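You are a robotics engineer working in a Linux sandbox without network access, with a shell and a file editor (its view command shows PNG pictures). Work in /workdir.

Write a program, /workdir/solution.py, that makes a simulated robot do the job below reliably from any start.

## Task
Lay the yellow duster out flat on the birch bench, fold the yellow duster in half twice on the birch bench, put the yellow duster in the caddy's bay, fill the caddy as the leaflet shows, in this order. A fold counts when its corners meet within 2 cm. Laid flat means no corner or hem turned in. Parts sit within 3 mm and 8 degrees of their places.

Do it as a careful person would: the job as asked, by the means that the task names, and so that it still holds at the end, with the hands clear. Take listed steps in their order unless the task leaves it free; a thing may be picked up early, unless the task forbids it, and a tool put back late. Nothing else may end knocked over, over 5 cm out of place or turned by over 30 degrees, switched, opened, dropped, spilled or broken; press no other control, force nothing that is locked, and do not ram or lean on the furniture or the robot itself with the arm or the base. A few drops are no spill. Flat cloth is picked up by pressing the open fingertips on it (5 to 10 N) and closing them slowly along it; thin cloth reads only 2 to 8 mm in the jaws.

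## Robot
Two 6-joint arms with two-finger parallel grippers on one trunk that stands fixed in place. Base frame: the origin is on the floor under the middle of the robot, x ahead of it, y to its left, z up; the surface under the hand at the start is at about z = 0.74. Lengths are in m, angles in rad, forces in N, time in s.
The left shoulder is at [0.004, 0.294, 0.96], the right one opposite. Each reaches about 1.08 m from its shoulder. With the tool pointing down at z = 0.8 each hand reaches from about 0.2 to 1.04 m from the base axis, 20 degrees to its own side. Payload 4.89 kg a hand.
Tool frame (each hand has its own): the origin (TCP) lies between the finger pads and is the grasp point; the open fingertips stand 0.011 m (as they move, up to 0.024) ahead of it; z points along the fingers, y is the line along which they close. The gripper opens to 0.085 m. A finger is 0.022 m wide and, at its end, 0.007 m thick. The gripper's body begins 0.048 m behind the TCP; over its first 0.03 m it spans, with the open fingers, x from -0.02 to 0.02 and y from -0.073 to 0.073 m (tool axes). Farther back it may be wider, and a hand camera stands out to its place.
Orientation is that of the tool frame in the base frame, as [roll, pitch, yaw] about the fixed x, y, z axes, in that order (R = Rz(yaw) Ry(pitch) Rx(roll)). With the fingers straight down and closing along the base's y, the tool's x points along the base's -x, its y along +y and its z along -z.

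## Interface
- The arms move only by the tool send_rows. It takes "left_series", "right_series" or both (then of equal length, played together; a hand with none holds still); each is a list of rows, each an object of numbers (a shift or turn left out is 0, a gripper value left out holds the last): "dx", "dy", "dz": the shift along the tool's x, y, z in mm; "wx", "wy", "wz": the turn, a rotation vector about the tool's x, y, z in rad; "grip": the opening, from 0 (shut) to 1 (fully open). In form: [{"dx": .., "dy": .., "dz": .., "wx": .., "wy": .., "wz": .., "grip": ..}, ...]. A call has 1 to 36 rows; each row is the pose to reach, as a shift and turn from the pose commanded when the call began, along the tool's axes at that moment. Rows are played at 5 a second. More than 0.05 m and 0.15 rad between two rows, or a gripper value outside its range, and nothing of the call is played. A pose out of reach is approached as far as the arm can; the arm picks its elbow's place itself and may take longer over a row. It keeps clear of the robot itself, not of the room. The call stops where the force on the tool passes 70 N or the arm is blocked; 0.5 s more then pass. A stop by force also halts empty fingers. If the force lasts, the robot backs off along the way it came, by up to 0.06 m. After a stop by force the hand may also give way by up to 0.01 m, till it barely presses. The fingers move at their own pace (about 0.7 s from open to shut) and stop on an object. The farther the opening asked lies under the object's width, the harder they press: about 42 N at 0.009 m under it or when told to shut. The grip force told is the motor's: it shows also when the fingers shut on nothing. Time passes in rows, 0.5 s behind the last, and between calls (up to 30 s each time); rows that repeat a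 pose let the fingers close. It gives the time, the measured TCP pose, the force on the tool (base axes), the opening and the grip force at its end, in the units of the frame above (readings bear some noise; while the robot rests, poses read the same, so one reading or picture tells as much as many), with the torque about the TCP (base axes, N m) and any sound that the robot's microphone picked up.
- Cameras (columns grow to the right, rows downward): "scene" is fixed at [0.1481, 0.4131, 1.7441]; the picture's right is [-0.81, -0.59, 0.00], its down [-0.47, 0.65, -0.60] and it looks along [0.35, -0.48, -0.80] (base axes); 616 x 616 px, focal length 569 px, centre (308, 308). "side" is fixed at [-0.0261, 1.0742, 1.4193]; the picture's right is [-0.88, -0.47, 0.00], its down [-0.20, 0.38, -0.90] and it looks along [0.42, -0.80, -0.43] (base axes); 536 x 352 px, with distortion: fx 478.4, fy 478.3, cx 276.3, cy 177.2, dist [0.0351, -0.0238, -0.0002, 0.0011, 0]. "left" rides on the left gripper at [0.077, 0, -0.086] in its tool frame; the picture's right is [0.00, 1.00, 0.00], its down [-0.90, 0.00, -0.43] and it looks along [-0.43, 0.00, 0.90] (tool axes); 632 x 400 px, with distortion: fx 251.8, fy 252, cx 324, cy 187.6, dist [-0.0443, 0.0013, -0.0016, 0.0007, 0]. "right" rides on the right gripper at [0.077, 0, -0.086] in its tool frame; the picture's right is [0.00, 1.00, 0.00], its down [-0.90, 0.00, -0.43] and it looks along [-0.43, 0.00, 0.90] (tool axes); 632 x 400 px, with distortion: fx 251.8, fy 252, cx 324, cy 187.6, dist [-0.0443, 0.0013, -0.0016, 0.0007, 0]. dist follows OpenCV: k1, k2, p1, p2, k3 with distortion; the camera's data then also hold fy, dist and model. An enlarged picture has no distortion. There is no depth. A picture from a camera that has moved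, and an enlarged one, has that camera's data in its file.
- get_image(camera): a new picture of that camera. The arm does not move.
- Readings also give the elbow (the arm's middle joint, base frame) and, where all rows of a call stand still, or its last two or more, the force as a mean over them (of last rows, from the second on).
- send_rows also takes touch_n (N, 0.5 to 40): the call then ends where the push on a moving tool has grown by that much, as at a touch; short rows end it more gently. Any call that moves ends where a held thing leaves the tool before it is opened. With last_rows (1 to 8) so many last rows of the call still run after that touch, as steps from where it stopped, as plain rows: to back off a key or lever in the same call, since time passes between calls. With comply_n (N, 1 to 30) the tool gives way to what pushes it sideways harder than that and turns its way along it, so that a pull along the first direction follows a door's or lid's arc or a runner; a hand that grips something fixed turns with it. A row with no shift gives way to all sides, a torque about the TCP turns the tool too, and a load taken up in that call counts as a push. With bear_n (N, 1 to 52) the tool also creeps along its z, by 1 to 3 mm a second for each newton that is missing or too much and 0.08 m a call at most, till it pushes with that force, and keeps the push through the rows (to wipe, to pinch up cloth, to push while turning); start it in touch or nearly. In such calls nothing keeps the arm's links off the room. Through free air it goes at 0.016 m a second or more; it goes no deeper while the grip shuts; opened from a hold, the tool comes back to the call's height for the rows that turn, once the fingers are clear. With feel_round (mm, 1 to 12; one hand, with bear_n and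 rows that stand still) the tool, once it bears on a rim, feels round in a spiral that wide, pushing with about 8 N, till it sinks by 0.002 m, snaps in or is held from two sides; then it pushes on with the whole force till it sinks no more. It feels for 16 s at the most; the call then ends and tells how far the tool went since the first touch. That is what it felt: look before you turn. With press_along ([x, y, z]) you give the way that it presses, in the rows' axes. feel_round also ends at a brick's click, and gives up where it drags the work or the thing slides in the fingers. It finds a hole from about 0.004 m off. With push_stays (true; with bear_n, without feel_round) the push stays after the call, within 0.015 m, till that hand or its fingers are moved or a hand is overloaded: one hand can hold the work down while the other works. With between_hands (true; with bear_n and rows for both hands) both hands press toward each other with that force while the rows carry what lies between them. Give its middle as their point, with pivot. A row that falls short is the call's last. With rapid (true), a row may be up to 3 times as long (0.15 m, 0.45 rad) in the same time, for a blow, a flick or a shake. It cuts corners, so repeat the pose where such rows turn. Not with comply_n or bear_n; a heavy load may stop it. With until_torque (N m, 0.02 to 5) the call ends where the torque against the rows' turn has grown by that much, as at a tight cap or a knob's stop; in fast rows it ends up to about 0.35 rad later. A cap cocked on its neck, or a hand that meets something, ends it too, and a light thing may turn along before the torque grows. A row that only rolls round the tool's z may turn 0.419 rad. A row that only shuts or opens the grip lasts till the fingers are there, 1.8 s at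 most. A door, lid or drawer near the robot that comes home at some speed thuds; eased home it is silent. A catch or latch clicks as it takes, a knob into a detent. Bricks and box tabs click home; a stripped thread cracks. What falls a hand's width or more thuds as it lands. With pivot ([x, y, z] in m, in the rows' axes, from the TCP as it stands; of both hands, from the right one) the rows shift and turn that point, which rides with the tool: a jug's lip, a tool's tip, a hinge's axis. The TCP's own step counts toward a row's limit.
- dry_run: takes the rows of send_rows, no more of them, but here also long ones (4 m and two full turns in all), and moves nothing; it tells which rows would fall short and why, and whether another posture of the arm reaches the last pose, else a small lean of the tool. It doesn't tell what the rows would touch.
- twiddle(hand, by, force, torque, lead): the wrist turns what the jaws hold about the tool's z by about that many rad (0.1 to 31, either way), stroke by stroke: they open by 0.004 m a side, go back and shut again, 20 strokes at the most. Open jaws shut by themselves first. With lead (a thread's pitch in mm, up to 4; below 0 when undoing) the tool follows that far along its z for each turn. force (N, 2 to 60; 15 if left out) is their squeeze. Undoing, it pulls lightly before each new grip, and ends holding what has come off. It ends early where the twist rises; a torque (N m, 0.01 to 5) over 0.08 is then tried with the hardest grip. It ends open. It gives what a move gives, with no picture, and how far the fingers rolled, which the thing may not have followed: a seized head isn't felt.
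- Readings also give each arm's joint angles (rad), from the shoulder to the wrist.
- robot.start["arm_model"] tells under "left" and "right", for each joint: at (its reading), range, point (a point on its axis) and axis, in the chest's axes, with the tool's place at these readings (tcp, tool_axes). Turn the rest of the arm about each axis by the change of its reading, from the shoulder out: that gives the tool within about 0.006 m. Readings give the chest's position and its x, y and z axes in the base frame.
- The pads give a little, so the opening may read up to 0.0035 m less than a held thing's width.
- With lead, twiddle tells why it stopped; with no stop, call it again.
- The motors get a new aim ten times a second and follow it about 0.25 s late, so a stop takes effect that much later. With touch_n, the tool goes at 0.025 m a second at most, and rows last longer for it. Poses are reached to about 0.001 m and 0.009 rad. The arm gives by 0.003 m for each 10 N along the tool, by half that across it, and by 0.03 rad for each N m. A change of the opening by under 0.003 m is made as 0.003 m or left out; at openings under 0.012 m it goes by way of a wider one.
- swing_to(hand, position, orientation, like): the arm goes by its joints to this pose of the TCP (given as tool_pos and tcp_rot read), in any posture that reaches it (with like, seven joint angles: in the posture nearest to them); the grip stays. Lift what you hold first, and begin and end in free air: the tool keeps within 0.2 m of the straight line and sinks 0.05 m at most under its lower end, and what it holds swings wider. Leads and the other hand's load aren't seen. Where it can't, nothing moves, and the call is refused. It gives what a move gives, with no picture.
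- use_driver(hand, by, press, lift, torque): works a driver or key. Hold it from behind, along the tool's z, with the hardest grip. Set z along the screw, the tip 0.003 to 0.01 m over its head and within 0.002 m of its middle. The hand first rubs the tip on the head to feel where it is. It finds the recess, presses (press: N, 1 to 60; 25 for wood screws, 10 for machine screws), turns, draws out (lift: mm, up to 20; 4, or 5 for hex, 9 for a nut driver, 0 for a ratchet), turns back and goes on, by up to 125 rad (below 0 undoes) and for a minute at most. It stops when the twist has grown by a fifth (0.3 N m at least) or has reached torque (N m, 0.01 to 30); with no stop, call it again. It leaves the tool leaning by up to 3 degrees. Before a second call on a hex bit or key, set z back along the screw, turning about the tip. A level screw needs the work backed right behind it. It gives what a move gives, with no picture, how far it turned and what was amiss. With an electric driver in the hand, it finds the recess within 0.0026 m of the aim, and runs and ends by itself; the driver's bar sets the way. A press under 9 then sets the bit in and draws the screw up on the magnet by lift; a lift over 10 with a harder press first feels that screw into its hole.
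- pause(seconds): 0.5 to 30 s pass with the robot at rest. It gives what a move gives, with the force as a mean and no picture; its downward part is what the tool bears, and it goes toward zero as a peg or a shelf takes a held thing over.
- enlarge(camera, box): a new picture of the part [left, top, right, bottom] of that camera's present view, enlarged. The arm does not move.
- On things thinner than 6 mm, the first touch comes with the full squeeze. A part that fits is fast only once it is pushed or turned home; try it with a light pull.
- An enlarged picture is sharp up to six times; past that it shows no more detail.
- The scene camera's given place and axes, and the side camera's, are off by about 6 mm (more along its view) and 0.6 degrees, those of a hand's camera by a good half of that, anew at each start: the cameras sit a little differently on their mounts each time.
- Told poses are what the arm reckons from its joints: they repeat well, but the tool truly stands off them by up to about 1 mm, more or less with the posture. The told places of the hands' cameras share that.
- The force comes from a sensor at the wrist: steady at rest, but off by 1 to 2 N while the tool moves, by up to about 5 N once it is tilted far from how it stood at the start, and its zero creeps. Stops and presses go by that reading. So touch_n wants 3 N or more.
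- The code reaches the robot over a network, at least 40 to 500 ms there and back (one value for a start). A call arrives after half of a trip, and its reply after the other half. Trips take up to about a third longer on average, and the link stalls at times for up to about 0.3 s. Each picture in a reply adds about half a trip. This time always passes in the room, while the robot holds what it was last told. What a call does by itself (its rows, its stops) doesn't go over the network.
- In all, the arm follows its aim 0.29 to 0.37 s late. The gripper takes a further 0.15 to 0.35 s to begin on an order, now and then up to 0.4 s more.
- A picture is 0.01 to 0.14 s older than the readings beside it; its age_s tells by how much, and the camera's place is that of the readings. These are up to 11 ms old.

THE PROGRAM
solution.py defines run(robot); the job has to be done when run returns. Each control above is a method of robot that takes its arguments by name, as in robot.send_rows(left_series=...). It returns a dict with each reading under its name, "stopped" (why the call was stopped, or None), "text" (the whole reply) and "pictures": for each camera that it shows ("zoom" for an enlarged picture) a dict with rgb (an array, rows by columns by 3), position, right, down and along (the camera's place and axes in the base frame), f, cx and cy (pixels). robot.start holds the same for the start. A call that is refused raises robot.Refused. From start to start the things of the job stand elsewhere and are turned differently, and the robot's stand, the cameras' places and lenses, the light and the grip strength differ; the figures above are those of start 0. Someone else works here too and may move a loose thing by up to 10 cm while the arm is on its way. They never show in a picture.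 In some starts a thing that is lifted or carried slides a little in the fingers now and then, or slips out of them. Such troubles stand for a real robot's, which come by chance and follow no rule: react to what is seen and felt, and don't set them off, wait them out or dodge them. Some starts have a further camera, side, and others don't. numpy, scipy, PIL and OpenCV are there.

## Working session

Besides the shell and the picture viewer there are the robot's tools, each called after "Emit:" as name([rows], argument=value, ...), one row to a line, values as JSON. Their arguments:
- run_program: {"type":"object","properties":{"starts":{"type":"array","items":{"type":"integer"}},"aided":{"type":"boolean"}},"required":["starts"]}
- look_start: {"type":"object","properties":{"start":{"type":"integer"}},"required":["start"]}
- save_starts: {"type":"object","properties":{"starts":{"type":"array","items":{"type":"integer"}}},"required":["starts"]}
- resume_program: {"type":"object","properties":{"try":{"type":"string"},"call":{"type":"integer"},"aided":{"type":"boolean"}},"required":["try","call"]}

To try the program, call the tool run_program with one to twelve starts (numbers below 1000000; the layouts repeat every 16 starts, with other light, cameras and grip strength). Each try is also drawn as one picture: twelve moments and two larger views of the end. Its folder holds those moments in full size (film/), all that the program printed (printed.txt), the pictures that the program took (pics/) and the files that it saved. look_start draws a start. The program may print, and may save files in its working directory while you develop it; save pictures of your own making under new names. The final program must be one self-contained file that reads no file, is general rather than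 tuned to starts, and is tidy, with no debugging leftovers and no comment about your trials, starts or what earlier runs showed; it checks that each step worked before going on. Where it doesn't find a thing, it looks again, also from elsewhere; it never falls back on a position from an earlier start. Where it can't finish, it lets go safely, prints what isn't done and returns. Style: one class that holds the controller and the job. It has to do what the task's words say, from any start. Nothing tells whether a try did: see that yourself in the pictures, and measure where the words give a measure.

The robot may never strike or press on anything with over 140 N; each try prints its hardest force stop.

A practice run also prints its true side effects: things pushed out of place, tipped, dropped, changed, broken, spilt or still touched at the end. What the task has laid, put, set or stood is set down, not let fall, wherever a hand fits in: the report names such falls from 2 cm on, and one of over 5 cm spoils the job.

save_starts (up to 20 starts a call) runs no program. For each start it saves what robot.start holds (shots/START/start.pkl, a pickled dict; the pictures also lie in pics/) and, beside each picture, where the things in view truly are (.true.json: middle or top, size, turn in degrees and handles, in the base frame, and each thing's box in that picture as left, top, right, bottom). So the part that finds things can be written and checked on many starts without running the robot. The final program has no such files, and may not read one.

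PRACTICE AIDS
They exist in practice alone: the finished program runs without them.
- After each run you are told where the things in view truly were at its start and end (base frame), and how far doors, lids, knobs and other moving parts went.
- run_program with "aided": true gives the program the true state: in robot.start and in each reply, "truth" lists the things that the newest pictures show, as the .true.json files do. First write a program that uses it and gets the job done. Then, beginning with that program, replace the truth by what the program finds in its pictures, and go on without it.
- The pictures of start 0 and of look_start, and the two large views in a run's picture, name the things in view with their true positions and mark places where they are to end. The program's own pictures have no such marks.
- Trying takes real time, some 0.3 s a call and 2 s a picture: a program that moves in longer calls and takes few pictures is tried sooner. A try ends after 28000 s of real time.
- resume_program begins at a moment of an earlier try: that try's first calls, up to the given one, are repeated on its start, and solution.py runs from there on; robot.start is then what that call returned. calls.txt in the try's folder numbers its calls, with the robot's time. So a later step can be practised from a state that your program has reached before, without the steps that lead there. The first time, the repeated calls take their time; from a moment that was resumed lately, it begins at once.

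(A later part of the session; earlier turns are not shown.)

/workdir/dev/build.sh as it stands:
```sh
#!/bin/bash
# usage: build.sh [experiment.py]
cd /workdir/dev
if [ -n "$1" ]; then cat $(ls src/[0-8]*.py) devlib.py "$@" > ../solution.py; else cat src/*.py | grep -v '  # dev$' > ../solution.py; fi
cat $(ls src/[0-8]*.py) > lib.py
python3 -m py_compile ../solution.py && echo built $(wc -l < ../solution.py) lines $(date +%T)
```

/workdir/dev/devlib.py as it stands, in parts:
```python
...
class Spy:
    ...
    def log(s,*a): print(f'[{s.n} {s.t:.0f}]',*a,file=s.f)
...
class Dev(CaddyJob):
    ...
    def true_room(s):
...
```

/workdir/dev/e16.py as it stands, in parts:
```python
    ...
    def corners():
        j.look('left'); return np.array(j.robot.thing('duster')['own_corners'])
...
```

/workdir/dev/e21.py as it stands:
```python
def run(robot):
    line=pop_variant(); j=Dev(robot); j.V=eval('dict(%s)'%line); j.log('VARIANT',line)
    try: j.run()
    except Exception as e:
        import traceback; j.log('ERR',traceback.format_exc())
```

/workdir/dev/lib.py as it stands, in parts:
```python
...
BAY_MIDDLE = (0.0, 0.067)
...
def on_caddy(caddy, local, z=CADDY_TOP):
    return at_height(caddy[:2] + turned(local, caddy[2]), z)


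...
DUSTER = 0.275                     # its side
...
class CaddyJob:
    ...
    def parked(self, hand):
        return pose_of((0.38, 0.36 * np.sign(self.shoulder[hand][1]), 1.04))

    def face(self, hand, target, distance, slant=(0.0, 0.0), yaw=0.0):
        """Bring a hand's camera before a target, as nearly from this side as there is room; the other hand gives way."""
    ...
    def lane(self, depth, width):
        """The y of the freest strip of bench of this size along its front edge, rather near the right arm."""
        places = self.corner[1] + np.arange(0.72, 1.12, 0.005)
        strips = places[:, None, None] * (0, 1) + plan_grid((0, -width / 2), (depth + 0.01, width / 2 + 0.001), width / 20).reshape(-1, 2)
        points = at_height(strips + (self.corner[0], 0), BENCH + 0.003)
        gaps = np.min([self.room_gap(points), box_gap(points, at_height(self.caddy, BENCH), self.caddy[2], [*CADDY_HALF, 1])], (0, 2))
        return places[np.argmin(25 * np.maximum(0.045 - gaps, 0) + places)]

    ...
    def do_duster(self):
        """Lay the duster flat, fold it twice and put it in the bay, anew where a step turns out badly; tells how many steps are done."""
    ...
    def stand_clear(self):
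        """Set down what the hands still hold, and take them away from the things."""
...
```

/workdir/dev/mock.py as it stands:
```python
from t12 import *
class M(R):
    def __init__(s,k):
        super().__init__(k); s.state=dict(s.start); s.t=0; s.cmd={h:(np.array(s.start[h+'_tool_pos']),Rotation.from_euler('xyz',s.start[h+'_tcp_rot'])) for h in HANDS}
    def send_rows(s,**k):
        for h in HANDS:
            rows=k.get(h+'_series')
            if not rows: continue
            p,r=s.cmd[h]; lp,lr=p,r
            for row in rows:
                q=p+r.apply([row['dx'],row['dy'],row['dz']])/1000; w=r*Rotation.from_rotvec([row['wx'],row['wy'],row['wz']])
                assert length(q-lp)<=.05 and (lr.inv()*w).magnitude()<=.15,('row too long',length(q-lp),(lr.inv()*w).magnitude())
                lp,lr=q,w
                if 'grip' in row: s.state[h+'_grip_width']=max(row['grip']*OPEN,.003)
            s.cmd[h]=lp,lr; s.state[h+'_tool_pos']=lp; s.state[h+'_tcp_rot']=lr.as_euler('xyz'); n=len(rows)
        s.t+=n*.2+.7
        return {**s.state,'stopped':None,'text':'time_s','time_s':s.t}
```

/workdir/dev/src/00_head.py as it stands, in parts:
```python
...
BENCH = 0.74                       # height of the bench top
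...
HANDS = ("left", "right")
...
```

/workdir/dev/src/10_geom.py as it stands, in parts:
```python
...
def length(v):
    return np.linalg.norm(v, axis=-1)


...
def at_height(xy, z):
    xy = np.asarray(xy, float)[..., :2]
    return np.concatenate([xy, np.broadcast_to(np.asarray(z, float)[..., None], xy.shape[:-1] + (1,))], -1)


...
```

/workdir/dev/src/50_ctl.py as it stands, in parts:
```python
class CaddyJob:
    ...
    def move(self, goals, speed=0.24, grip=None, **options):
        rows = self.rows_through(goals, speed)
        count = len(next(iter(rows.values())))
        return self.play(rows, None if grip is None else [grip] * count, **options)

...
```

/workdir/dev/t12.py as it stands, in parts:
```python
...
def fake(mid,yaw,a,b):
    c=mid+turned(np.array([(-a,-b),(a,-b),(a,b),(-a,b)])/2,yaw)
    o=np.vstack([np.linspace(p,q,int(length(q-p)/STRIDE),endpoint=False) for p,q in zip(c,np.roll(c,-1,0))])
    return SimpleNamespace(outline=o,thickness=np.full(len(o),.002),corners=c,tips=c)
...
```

```bash
cd /workdir/dev; cat > t49.py <<'E'
from mock import *
import traceback
def F(mid,yaw,a,b,share=None,skew=0,gap=.003):
    d=fake(mid,yaw,a,b); d.share=share or a*b/DUSTER**2; s=length(d.corners-np.roll(d.corners,1,0)).reshape(2,2).T
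    d.sides=s[np.argsort(s.sum(1))]; d.gap=gap; d.skew=skew; return d
class J(Dev):
    def see_duster(s):
        d=s.script.pop(0); s.face('left',at_height(d.corners.mean(0),BENCH),.4); return d
    def shape_log(s,d,steps): s.log('SHAPE',steps); return not s.script
    def look(s,*a): return None
    def sight_caddy(s,v): return True
    def note(s,**k): pass
    def corners_log(s,n): pass
for k in map(int,sys.argv[1:]):
    j=J(M(k)); L=[]; j.log=lambda *a:L.append(a); j.V=dict(ins=35,wipe=1,peek=1)
    try: j.true_room()
    except Exception as e: print(k,'no truth',e); continue
    j.move({h:j.parked(h) for h in HANDS}); o=j.corner+(0,1.31); mid=np.array([j.corner[0]+.16,j.lane(.3,.295)])
    j.script=[F(mid+(.05,0),.5,.2,.26,.55,gap=.05),F(mid,0,.275,.275),F(mid,0,.275,.275,skew=.01),F(mid,0,.275,.275),F(np.array([j.corner[0]+.1,j.lane(.3,.295)]),0.03,.137,.275),
      F(o+(.105,.032-.1375),0,.137,.275),F(o+(.105,-.175),0,.137,.14),F(o+(.105,.032-.07),0,.137,.14),F(on_caddy(j.caddy,BAY_MIDDLE)[:2],j.caddy[2],.137,.14)]
    t=time.time()
    try:
        r=j.do_duster(); j.stand_clear()
        print(k,r,[a[-1] if a[0]=='plan' else a[1] if a[0]=='SHAPE' else a for a in L if a[0] in('SHAPE','plan','TROUBLE','tug')],round(j.robot.t),'cpu',round(time.time()-t))
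    except Exception: print(k,traceback.format_exc()[-900:])
E
./build.sh e21.py; (python3 t49.py 0 1 2 3 4 5 6 7 > o1.txt 2>&1 &  python3 t49.py 8 9 10 11 12 13 14 15 > o2.txt 2>&1; wait); cat o1.txt o2.txt; grep -n "Refused" ../runs/*/log.txt | head -3
```

```text
built 2057 lines 02:34:54
0 4 [0, 'X', 1, ('tug', 0.016, 8), ('tug', 0.016, 8), 1, ('tug', 0.0035, 8), 1, 'F', 2, 's', 2, 'G', 3, 's', 3, 'B', 4] 232 cpu 4
1 4 [0, 'X', 1, ('tug', 0.016, 8), ('tug', 0.016, 8), 1, ('tug', 0.0035, 8), 1, 'F', 2, 's', 2, 'G', 3, 's', 3, 'B', 4] 242 cpu 2
2 4 [0, 'X', 1, ('tug', 0.016, 8), ('tug', 0.016, 8), 1, ('tug', 0.0035, 8), 1, 'F', 2, 's', 2, 'G', 3, 's', 3, 'B', 4] 235 cpu 2
3 4 [0, 'X', 1, ('tug', 0.016, 8), ('tug', 0.016, 8), 1, ('tug', 0.0035, 8), 1, 'F', 2, 's', 2, 'G', 3, 's', 3, 'B', 4] 242 cpu 2
4 4 [0, 'X', 1, ('tug', 0.016, 8), ('tug', 0.016, 8), 1, ('tug', 0.0035, 8), 1, 'F', 2, 's', 2, 'G', 3, 's', 3, 'B', 4] 242 cpu 2
5 4 [0, 'X', 1, ('tug', 0.016, 8), ('tug', 0.016, 8), 1, ('tug', 0.0035, 8), 1, 'F', 2, 's', 2, 'G', 3, 's', 3, 'B', 4] 245 cpu 2
6 4 [0, 'X', 1, ('tug', 0.016, 8), ('tug', 0.016, 8), 1, ('tug', 0.0035, 8), 1, 'F', 2, 's', 2, 'G', 3, 's', 3, 'B', 4] 234 cpu 2
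7 4 [0, 'X', 1, ('tug', 0.016, 8), ('tug', 0.016, 8), 1, ('tug', 0.0035, 8), 1, 'F', 2, 's', 2, 'G', 3, 's', 3, 'B', 4] 242 cpu 2
8 4 [0, 'X', 1, ('tug', 0.016, 8), ('tug', 0.016, 8), 1, ('tug', 0.0035, 8), 1, 'F', 2, 's', 2, 'G', 3, 's', 3, 'B', 4] 233 cpu 2
9 4 [0, 'X', 1, ('tug', 0.016, 8), ('tug', 0.016, 8), 1, ('tug', 0.0035, 8), 1, 'F', 2, 's', 2, 'G', 3, 's', 3, 'B', 4] 245 cpu 2
10 4 [0, 'X', 1, ('tug', 0.016, 8), ('tug', 0.016, 8), 1, ('tug', 0.0035, 8), 1, 'F', 2, 's', 2, 'G', 3, 's', 3, 'B', 4] 234 cpu 2
11 4 [0, 'X', 1, ('tug', 0.016, 8), ('tug', 0.016, 8), 1, ('tug', 0.0035, 8), 1, 'F', 2, 's', 2, 'G', 3, 's', 3, 'B', 4] 245 cpu 2
12 4 [0, 'X', 1, ('tug', 0.016, 8), ('tug', 0.016, 8), 1, ('tug', 0.0035, 8), 1, 'F', 2, 's', 2, 'G', 3, 's', 3, 'B', 4] 238 cpu 2
13 4 [0, 'X', 1, ('tug', 0.016, 8), ('tug', 0.016, 8), 1, ('tug', 0.0035, 8), 1, 'F', 2, 's', 2, 'G', 3, 's', 3, 'B', 4] 237 cpu 4
14 4 [0, 'X', 1, ('tug', 0.016, 8), ('tug', 0.016, 8), 1, ('tug', 0.0035, 8), 1, 'F', 2, 's', 2, 'G', 3, 's', 3, 'B', 4] 245 cpu 2
15 4 [0, 'X', 1, ('tug', 0.016, 8), ('tug', 0.016, 8), 1, ('tug', 0.0035, 8), 1, 'F', 2, 's', 2, 'G', 3, 's', 3, 'B', 4] 241 cpu 2
../runs/023_start109/log.txt:36:    raise Refused(got["refused"])
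../runs/023_start109/log.txt:37:Refused: row 1 steps farther than a row can; nothing moved
../runs/023_start111/log.txt:51:    raise Refused(got["refused"])
```

```bash
cd /workdir/dev; cat src/70_fill.py
```

```text
    # ------------------------------------------------------------ finding the parts

    def floor(self, places, reach=0.008):
        """These places, each at the height of what a part would rest on there."""
        tops = [(self.caddy, self.caddy[2], np.add(CADDY_HALF, reach), CADDY_TOP),
                (on_caddy(self.caddy, BAY_MIDDLE), self.caddy[2], np.subtract(BAY_HALF, 0.012), BAY_FLOOR + 0.008)]
        if self.board is not None:
            tops.insert(0, (self.board, self.board[2], np.add(BOARD_HALF, reach), BOARD_TOP))
        heights = BENCH
        for middle, yaw, half, top in tops:
            heights = np.where(np.all(np.abs(turned(places[..., :2] - middle[:2], -yaw)) < half, -1), top, heights)
        return at_height(places, heights)

    def spot_parts(self, views, parts, low, high):
        """Give those of the parts their poses that the views show in a rectangle of the bench; returns the rest."""
        cells = self.floor(plan_grid(np.maximum(low, self.corner), high, 0.003).reshape(-1, 2))
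        hulls = [hull.points for hull in self.blocks.values()]
        hulls += [box_round(part.foot + UP * part.kind.height / 2, (part.kind.radius, part.kind.radius, part.kind.height / 2))
                  for part in self.parts if part.seated]
        for view, points in itertools.product(views, hulls):
            hide(view, points)
        for hull in self.blocks.values():
            cells = cells[hull_gap(cells, hull.equations) > 0.012]
        offers, rest = [], list(parts)
        for kind in (BOTTLE, JAR, BRUSH):
            alike = [part for part in parts if part.kind is kind]
            for foot, axis, fits, edges in search_parts(views, cells, kind, [part.paint for part in alike]) if alike else []:
                offers += [(fit ** 2 * edges, part, foot, axis) for fit, part in zip(fits, alike) if fit * min(edges / 0.33, 1) > 0.5]
        for fit, part, foot, axis in sorted(offers, key=lambda offer: -offer[0]):
            spine = foot + np.linspace(0.2, 0.8, 7)[:, None] * part.kind.height * axis
            if part in rest and all(cylinder_gap(spine, other.foot, other.axis, other.kind.height, other.kind.radius).min() > 0.003
                                    for other in parts if other not in rest):
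                part.foot, part.axis = foot, axis
                part.fit = fit  # dev
                rest.remove(part)
        return rest

    def find_parts(self, wanted=None):
        """Look for the board and for the parts that aren't in their sockets; farther afield till the wanted one is found."""
        missing = [part for part in self.parts if not part.seated]
        for number, offset in enumerate(((0.2, 0.3), (0.2, 0.62), (0.42, 0.25), (0.2, 0.9))):
            near = self.corner + offset
            slants = turned(np.array([(0.25, -0.3), (-0.2, -0.3), (0.05, 0.15)]), -0.8 * number) + (0.1 * number, 0)
            views = self.look_round("right", at_height(near, BENCH + 0.02), (0.23, 0.27, 0), 0.52, slants)
            if number == 0:
                grid = at_height(plan_grid(near - 0.25, near + 0.3, 0.003), BOARD_TOP)
                board, fit = find_rectangle(views, grid, "board", BOARD_HALF)
                self.board = board if fit > 0.4 else self.board
                for part in missing:
                    part.foot = None
            missing = self.spot_parts(views, missing, near - 0.26, near + 0.28)
            self.parts_log(number)  # dev
            if wanted not in missing:
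                return True
        return False

    def inspect(self, part):
        """Measure a part's pose from close by; tells whether it is still where it was seen."""
        kind, middle = part.kind, part.foot + part.axis * part.kind.height / 2
        views = self.look_round("right", middle, (0.06, 0.06, 0.01), 0.28, ((0.3, -0.3), (-0.3, -0.3)))
        if self.spot_parts(views, [part], middle[:2] - 0.02, middle[:2] + 0.02):
            return False
        seen = part.foot + part.axis * kind.height / 2
        if length(seen[:2] - middle[:2]) > 0.014:
            return False
        resting = self.floor(seen, 0) + UP * kind.radius
        if part.axis[2] == 1 and kind is not BRUSH:
            top = part.foot + UP * kind.height
            view, = self.look_round("right", top, (0.04, 0.04, 0), 0.19, [(0, 0)])
            if colour_fits([view], kind, [part.paint], part.foot[None], UP[None])[0, 0] < 0.4:
                return False
            top = sharpen_pose([view], kind, part.foot, UP)[0] + UP * kind.height
            part.foot = centre_of_rings(view, top, kind.rings[-1][1]) - UP * kind.height
        elif abs(part.axis[2]) < 0.15 and length(seen - resting) < 0.004:
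            part.axis = at_height(unit(part.axis[:2]), 0)
            part.foot = resting - part.axis * kind.height / 2
        return True

    # ------------------------------------------------------------ handling the parts

    def crowding(self, poses, opening, but=None):
        """For poses that the right hand comes down to, a cost that grows as it gets near things; infinite if it touches."""
        gaps = np.min([self.gaps("right", raised(poses, rise), opening, but) for rise in (0, 0.015, 0.035)], 0)
        scales = 0.003 + 0.15 * self.balls("right", poses[0], opening)[1]
        return np.where(gaps.min(1) > 0, np.exp(-np.maximum(gaps, 0) / scales).sum(1), np.inf)

    def grasps(self, part, leans=(0.0,)):
        """The poses and openings at which the hand can take a part, the best first.

        What stands is taken along its axis; what lies is taken with the hand leaning toward its top by one of the leans.
        """
        kind, choices = part.kind, []
        if part.axis[2] > 0.9:
            for yaw, higher, lean in itertools.product(np.arange(24) * np.pi / 12, (0, 0.006), (0, -0.2, 0.2, -0.4, 0.4)):
                tip = part.foot + (kind.grip + higher * (kind is not BRUSH)) * part.axis
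                choices.append((tip_pose(tip, yaw, lean_along(-part.axis) + lean * way(yaw), 2 * kind.radius),
                                100 * higher + 10 * abs(lean)))
        else:
            toward, pitch = unit(part.axis[:2]), np.arcsin(part.axis[2])
            for lean, shift, turn, depth in itertools.product(leans, (-0.003, -0.009, 0.003), (0, np.pi), (0.012, 0.004)):
                lean, spot = lean - pitch, part.foot + (kind.grip + shift) * part.axis
                lowest = self.floor(spot, -0.01)[2] + 0.002 + 0.011 * abs(np.sin(lean))
                tip = spot - min(depth, (spot[2] - lowest) / np.cos(lean)) * at_height(np.sin(lean) * toward, np.cos(lean))
                choices.append((tip_pose(tip, heading(toward) + turn, -lean * toward, 2 * kind.radius),
                                3 * abs(lean + pitch - leans[0]) + 50 * abs(shift + 0.003) - 100 * depth))
        poses, costs = map(np.array, zip(*choices))
        poses = self.unwound("right", poses)
        costs = costs + 0.1 * np.abs(poses[:, 3] - self.pan("right", poses))
        costs += sum(8 * (length((poses - pose) * (10, 10, 10, 1, 1, 1)) < 0.35) for pose in part.tried)
        spares = (0.016, 0.009)
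        costs = np.array([costs + self.crowding(poses, 2 * kind.radius + spare, part) + 0.02 / spare for spare in spares])
        order = zip(*np.unravel_index(np.argsort(costs, axis=None), costs.shape))
        return [(poses[k], 2 * kind.radius + spares[n]) for n, k in order if costs[n, k] < np.inf]

    @staticmethod
    def load_of(part, pose):
        """How a part sits in a hand that shuts on it at this pose."""
        axes = axes_of(pose)
        return SimpleNamespace(part=part, foot=(part.foot - pose[:3]) @ axes * (1, 0, 1), axis=unit(part.axis @ axes * (1, 0, 1)),
                               taken=pose, back=part.axis if part.axis[2] > 0.9 else UP)

    def placings(self, load, feet, yaws, upright=True):
        """The poses that have a load's foot at each of these places, with each of these yaws, upright or lying."""
        lean = np.arctan2(-load.axis[0], -load.axis[2])
        lean = lean if upright else lean - np.sign(lean) * np.pi / 2
        poses = np.array([pose_of(foot, yaw, lean * way(yaw)) for foot in feet for yaw in yaws])
        poses[:, :3] -= axes_of(poses) @ load.foot
        return self.unwound("right", poses)

    def free_placing(self, load, upright):
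        """The pose that stands a load on a free spot of the bench, or lays it there ready to be stood up; or None."""
        part, kind = load.part, load.part.kind
        spots = at_height(plan_grid(self.corner + 0.08, self.corner + (0.5, 1.0), 0.03).reshape(-1, 2), BENCH + 0.005)
        spots = spots[self.room_gap(spots, part) > (0.04 if upright else kind.height + 0.02)]
        spots = spots[np.argsort(length(spots - load.taken[:3]))[:60]] + UP * (kind.radius * (not upright) - 0.005)
        poses = self.placings(load, spots, np.arange(12) * np.pi / 6, upright)
        costs = (self.crowding(poses, 2 * kind.radius + 0.016, part) + 10 * length(poses[:, :2] - load.taken[:2])
                 + 0.5 * np.abs(poses[:, 3] - load.taken[3]))
        tops = axes_of(poses) @ load.axis
        tips = poses[:, :3] + axes_of(poses) @ load.foot + (kind.grip - 0.003) * tops
        nexts = [tip_pose(tip, heading(top) * (not upright), -0.85 * top[:2], 2 * kind.radius) for tip, top in zip(tips, tops)]
        costs += self.crowding(self.unwound("right", nexts), 2 * kind.radius + 0.016, part) - 2 * tops[:, 0]
        return poses[np.argmin(costs)] if costs.min() < np.inf else None

    def holds_load(self):
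        return self.load is not None and self.width("right") > 0.004

    def lower(self, pose, speed):
        """Bring the right hand gently to a pose; tells whether it touched something."""
        self.aim["right"] = self.measured("right")
        return bool(self.move({"right": pose}, speed, touch_n=5))

    def take(self, part, pose, opening):
        """Come down on a part, grip it and lift it off."""
        load, kind = self.load_of(part, pose), part.kind
        rise = (kind.height - kind.grip if part.axis[2] > 0.9 else 2 * kind.radius + kind.height * part.axis[2]) + 0.012
        part.tried.append(pose)
        self.travel({"right": raised(pose, rise, load.back)}, opening)
        if not self.lower(pose, 0.025) and length(self.measured("right")[:3] - pose[:3]) < 0.003:
            self.set_grip(["right"], [0, 0])
            self.st("right", "gripped")  # dev
            if abs(self.width("right") - 2 * kind.radius + 0.001) < 0.004:
                self.load, part.foot = self.load_of(part, self.measured("right")), None
                return self.move({"right": raised(pose, 0.04 if kind is BRUSH else 0.012, load.back)}, 0.06)
        self.st("right", "missed")  # dev
        self.release(opening, rise, load.back)
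        raise RuntimeError("the hand missed a part")

    def release(self, opening, rise, back=UP):
        self.set_grip(["right"], [opening] * 2)
        self.load = None
        self.move({"right": raised(self.aim["right"], rise, back)}, 0.1)

    def set_down(self, pose, back=UP, rise=0.015):
        """Carry the load to a pose, lower it till it touches and let it go."""
        load, kind = self.load, self.load.part.kind
        self.travel({"right": raised(pose, rise, back)})
        self.lower(raised(pose, -0.006, back), 0.012)
        self.st("right", "set down")  # dev
        pose = self.measured("right")
        axis = axes_of(pose) @ load.axis
        load.part.foot, load.part.axis = pose[:3] + axes_of(pose) @ load.foot, UP if axis[2] > 0.98 else axis
        self.release(2 * kind.radius + 0.012, kind.height - kind.grip + 0.02, back)

    def turn_up(self, part):
        """Stand a lying part on the bench; where the hand can't lean far enough for that, lay it somewhere better."""
        for leans, upright in (((0.85, 0.7, 1.0, 1.1, 0.6), True), ((0.0, 0.3, -0.3, 0.55, -0.55), False)):
            for pose, opening in self.grasps(part, leans)[:12:2]:
                goal = self.free_placing(self.load_of(part, pose), upright)
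                if goal is not None:
                    self.log("turn up", upright, pose, goal)  # dev
                    self.take(part, pose, opening)
                    return self.set_down(goal)
        raise RuntimeError("a part lies where the hand can't take it")

    def socket_pose(self, load):
        """The best pose that has a load in its socket, or None."""
        part, turns = load.part, np.arange(24) * np.pi / 12
        poses = self.placings(load, [on_caddy(self.caddy, part.socket, SOCKET_FLOOR)], self.caddy[2] + turns)
        held, self.load = self.load, None
        costs = (self.crowding(poses, 2 * part.kind.radius + 0.012, part) + np.abs(np.sin(turns))
                 + 0.3 * np.abs(poses[:, 3] - self.pan("right", poses)))
        self.load = held
        return poses[np.argmin(costs)] if costs.min() < np.inf else None

    def insert(self, part):
        """Take a part and put it in its socket."""
        leans = (0.85, 0.7, 1.0, 0.6)
        grasp = next((grasp for grasp in self.grasps(part, leans) if self.socket_pose(self.load_of(part, grasp[0])) is not None), None)
        if grasp is None:
            raise RuntimeError("there is no room for the hand at a part or its socket")
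        self.take(part, *grasp)
        depth = CADDY_TOP - SOCKET_FLOOR
        for rise in (0.02, 0.02, 0.07, 0.02, 0.12, 0.02):
            goal = self.socket_pose(self.load)
            self.travel({"right": raised(goal, depth + rise)})
            sighting = self.sight_caddy(self.look("right", on_caddy(self.caddy, DOT_PLACES * 1.1 + (0, 0.01))))
            self.log("hover", rise, sighting and sighting[1], self.caddy)  # dev
            if sighting and rise < 0.05 and length((self.socket_pose(self.load) - goal)[:3]) < 0.008:
                break
        else:
            raise RuntimeError("the socket isn't to be seen")
        goal = self.socket_pose(self.load)
        self.aim["right"] = self.measured("right")
        self.move({"right": raised(goal, depth + 0.006)}, 0.05)
        self.st("right", "over")  # dev
        self.lower(raised(goal, -0.005), 0.012)
        self.st("right", "in %s" % ((self.measured("right") - goal)[:3] * 1000))  # dev
        for sunk, options in ((0.002, {}), (depth - 0.008, {"feel_round": 4}), (0.002, {})):
            if self.measured("right")[2] > goal[2] + sunk and self.holds_load():
                self.set_grip(["right"], [0] * 14, bear_n=11, press_along=(-UP @ axes_of(goal)).tolist(), **options)
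                self.st("right", "felt %s %s" % (options, (self.measured("right") - goal)[:3] * 1000))  # dev
        if self.measured("right")[2] > goal[2] + depth / 2 or not self.holds_load():
            self.move({"right": raised(goal, depth + 0.02)}, 0.05)
            raise RuntimeError("a part doesn't go into its socket")
        self.release(2 * part.kind.radius + 0.01, part.kind.height - part.kind.grip + 0.02)
        part.seated = True
        self.put_caddy(self.caddy)
        self.check_sockets()

    def check_sockets(self):
        """Look at the caddy, and strike off the parts that don't stand in their sockets."""
        for _ in range(3):
            slants = turned(np.array([(0.15, 0.35), (-0.15, -0.35)]), self.caddy[2])
            views = self.look_round("right", on_caddy(self.caddy, (0, -0.1)), (0.11, 0.11, 0.02), 0.32, slants)
            if any([self.sight_caddy(view) for view in views]):
                break
            self.log("TROUBLE caddy unseen")  # dev
            self.find_caddy("right")
        self.log("sockets", np.array([colour_fits(views, p.kind, [p.paint], p.foot[None], UP[None], 0.022)[0, 0] for p in self.parts if p.seated]).round(2))  # dev
        for part in self.parts:
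            if part.seated and colour_fits(views, part.kind, [part.paint], part.foot[None], UP[None], 0.022)[0, 0] < part.kind.least_fit:
                part.seated, part.foot = False, None

    def put_back(self):
        """Leave the right hand empty and clear of things, with its load back where it came from."""
        self.move({"right": raised(self.aim["right"], 0.015)}, 0.05)
        if self.holds_load():
            self.set_down(self.load.taken, self.load.back, 0.04)
        self.load = None

    def seat(self, part):
        """Get a part into its socket, from wherever and however it is; tells whether that worked."""
        for _ in range(9):
            try:
                if part.foot is None and not self.find_parts(part):
                    return False
                found = self.inspect(part)
                self.part_log(part, found)  # dev
                if not found:
                    part.foot = None
                elif part.axis[2] < 0.9 and part.kind is not BRUSH:
                    self.turn_up(part)
                else:
                    self.insert(part)
                    if part.seated:
                        return True
            except RuntimeError as trouble:
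                self.log("TROUBLE", trouble)  # dev
                self.put_back()
                part.foot = None
        return False
```

```bash
cd /workdir/dev; python3 - <<'E'
V=['ins=27,wipe=1','ins=35,wipe=0','ins=42,wipe=0','ins=50,wipe=0','ins=35,wipe=1','ins=42,wipe=0']*2
open('queue.txt','w').write('\n'.join(v+',peek=1,limit=540,fill=580' for v in V)+'\n')
E
cat queue.txt; ./build.sh e21.py
```

```text
ins=27,wipe=1,peek=1,limit=540,fill=580
ins=35,wipe=0,peek=1,limit=540,fill=580
ins=42,wipe=0,peek=1,limit=540,fill=580
ins=50,wipe=0,peek=1,limit=540,fill=580
ins=35,wipe=1,peek=1,limit=540,fill=580
ins=42,wipe=0,peek=1,limit=540,fill=580
ins=27,wipe=1,peek=1,limit=540,fill=580
ins=35,wipe=0,peek=1,limit=540,fill=580
ins=42,wipe=0,peek=1,limit=540,fill=580
ins=50,wipe=0,peek=1,limit=540,fill=580
ins=35,wipe=1,peek=1,limit=540,fill=580
ins=42,wipe=0,peek=1,limit=540,fill=580
built 2057 lines 02:35:29
```

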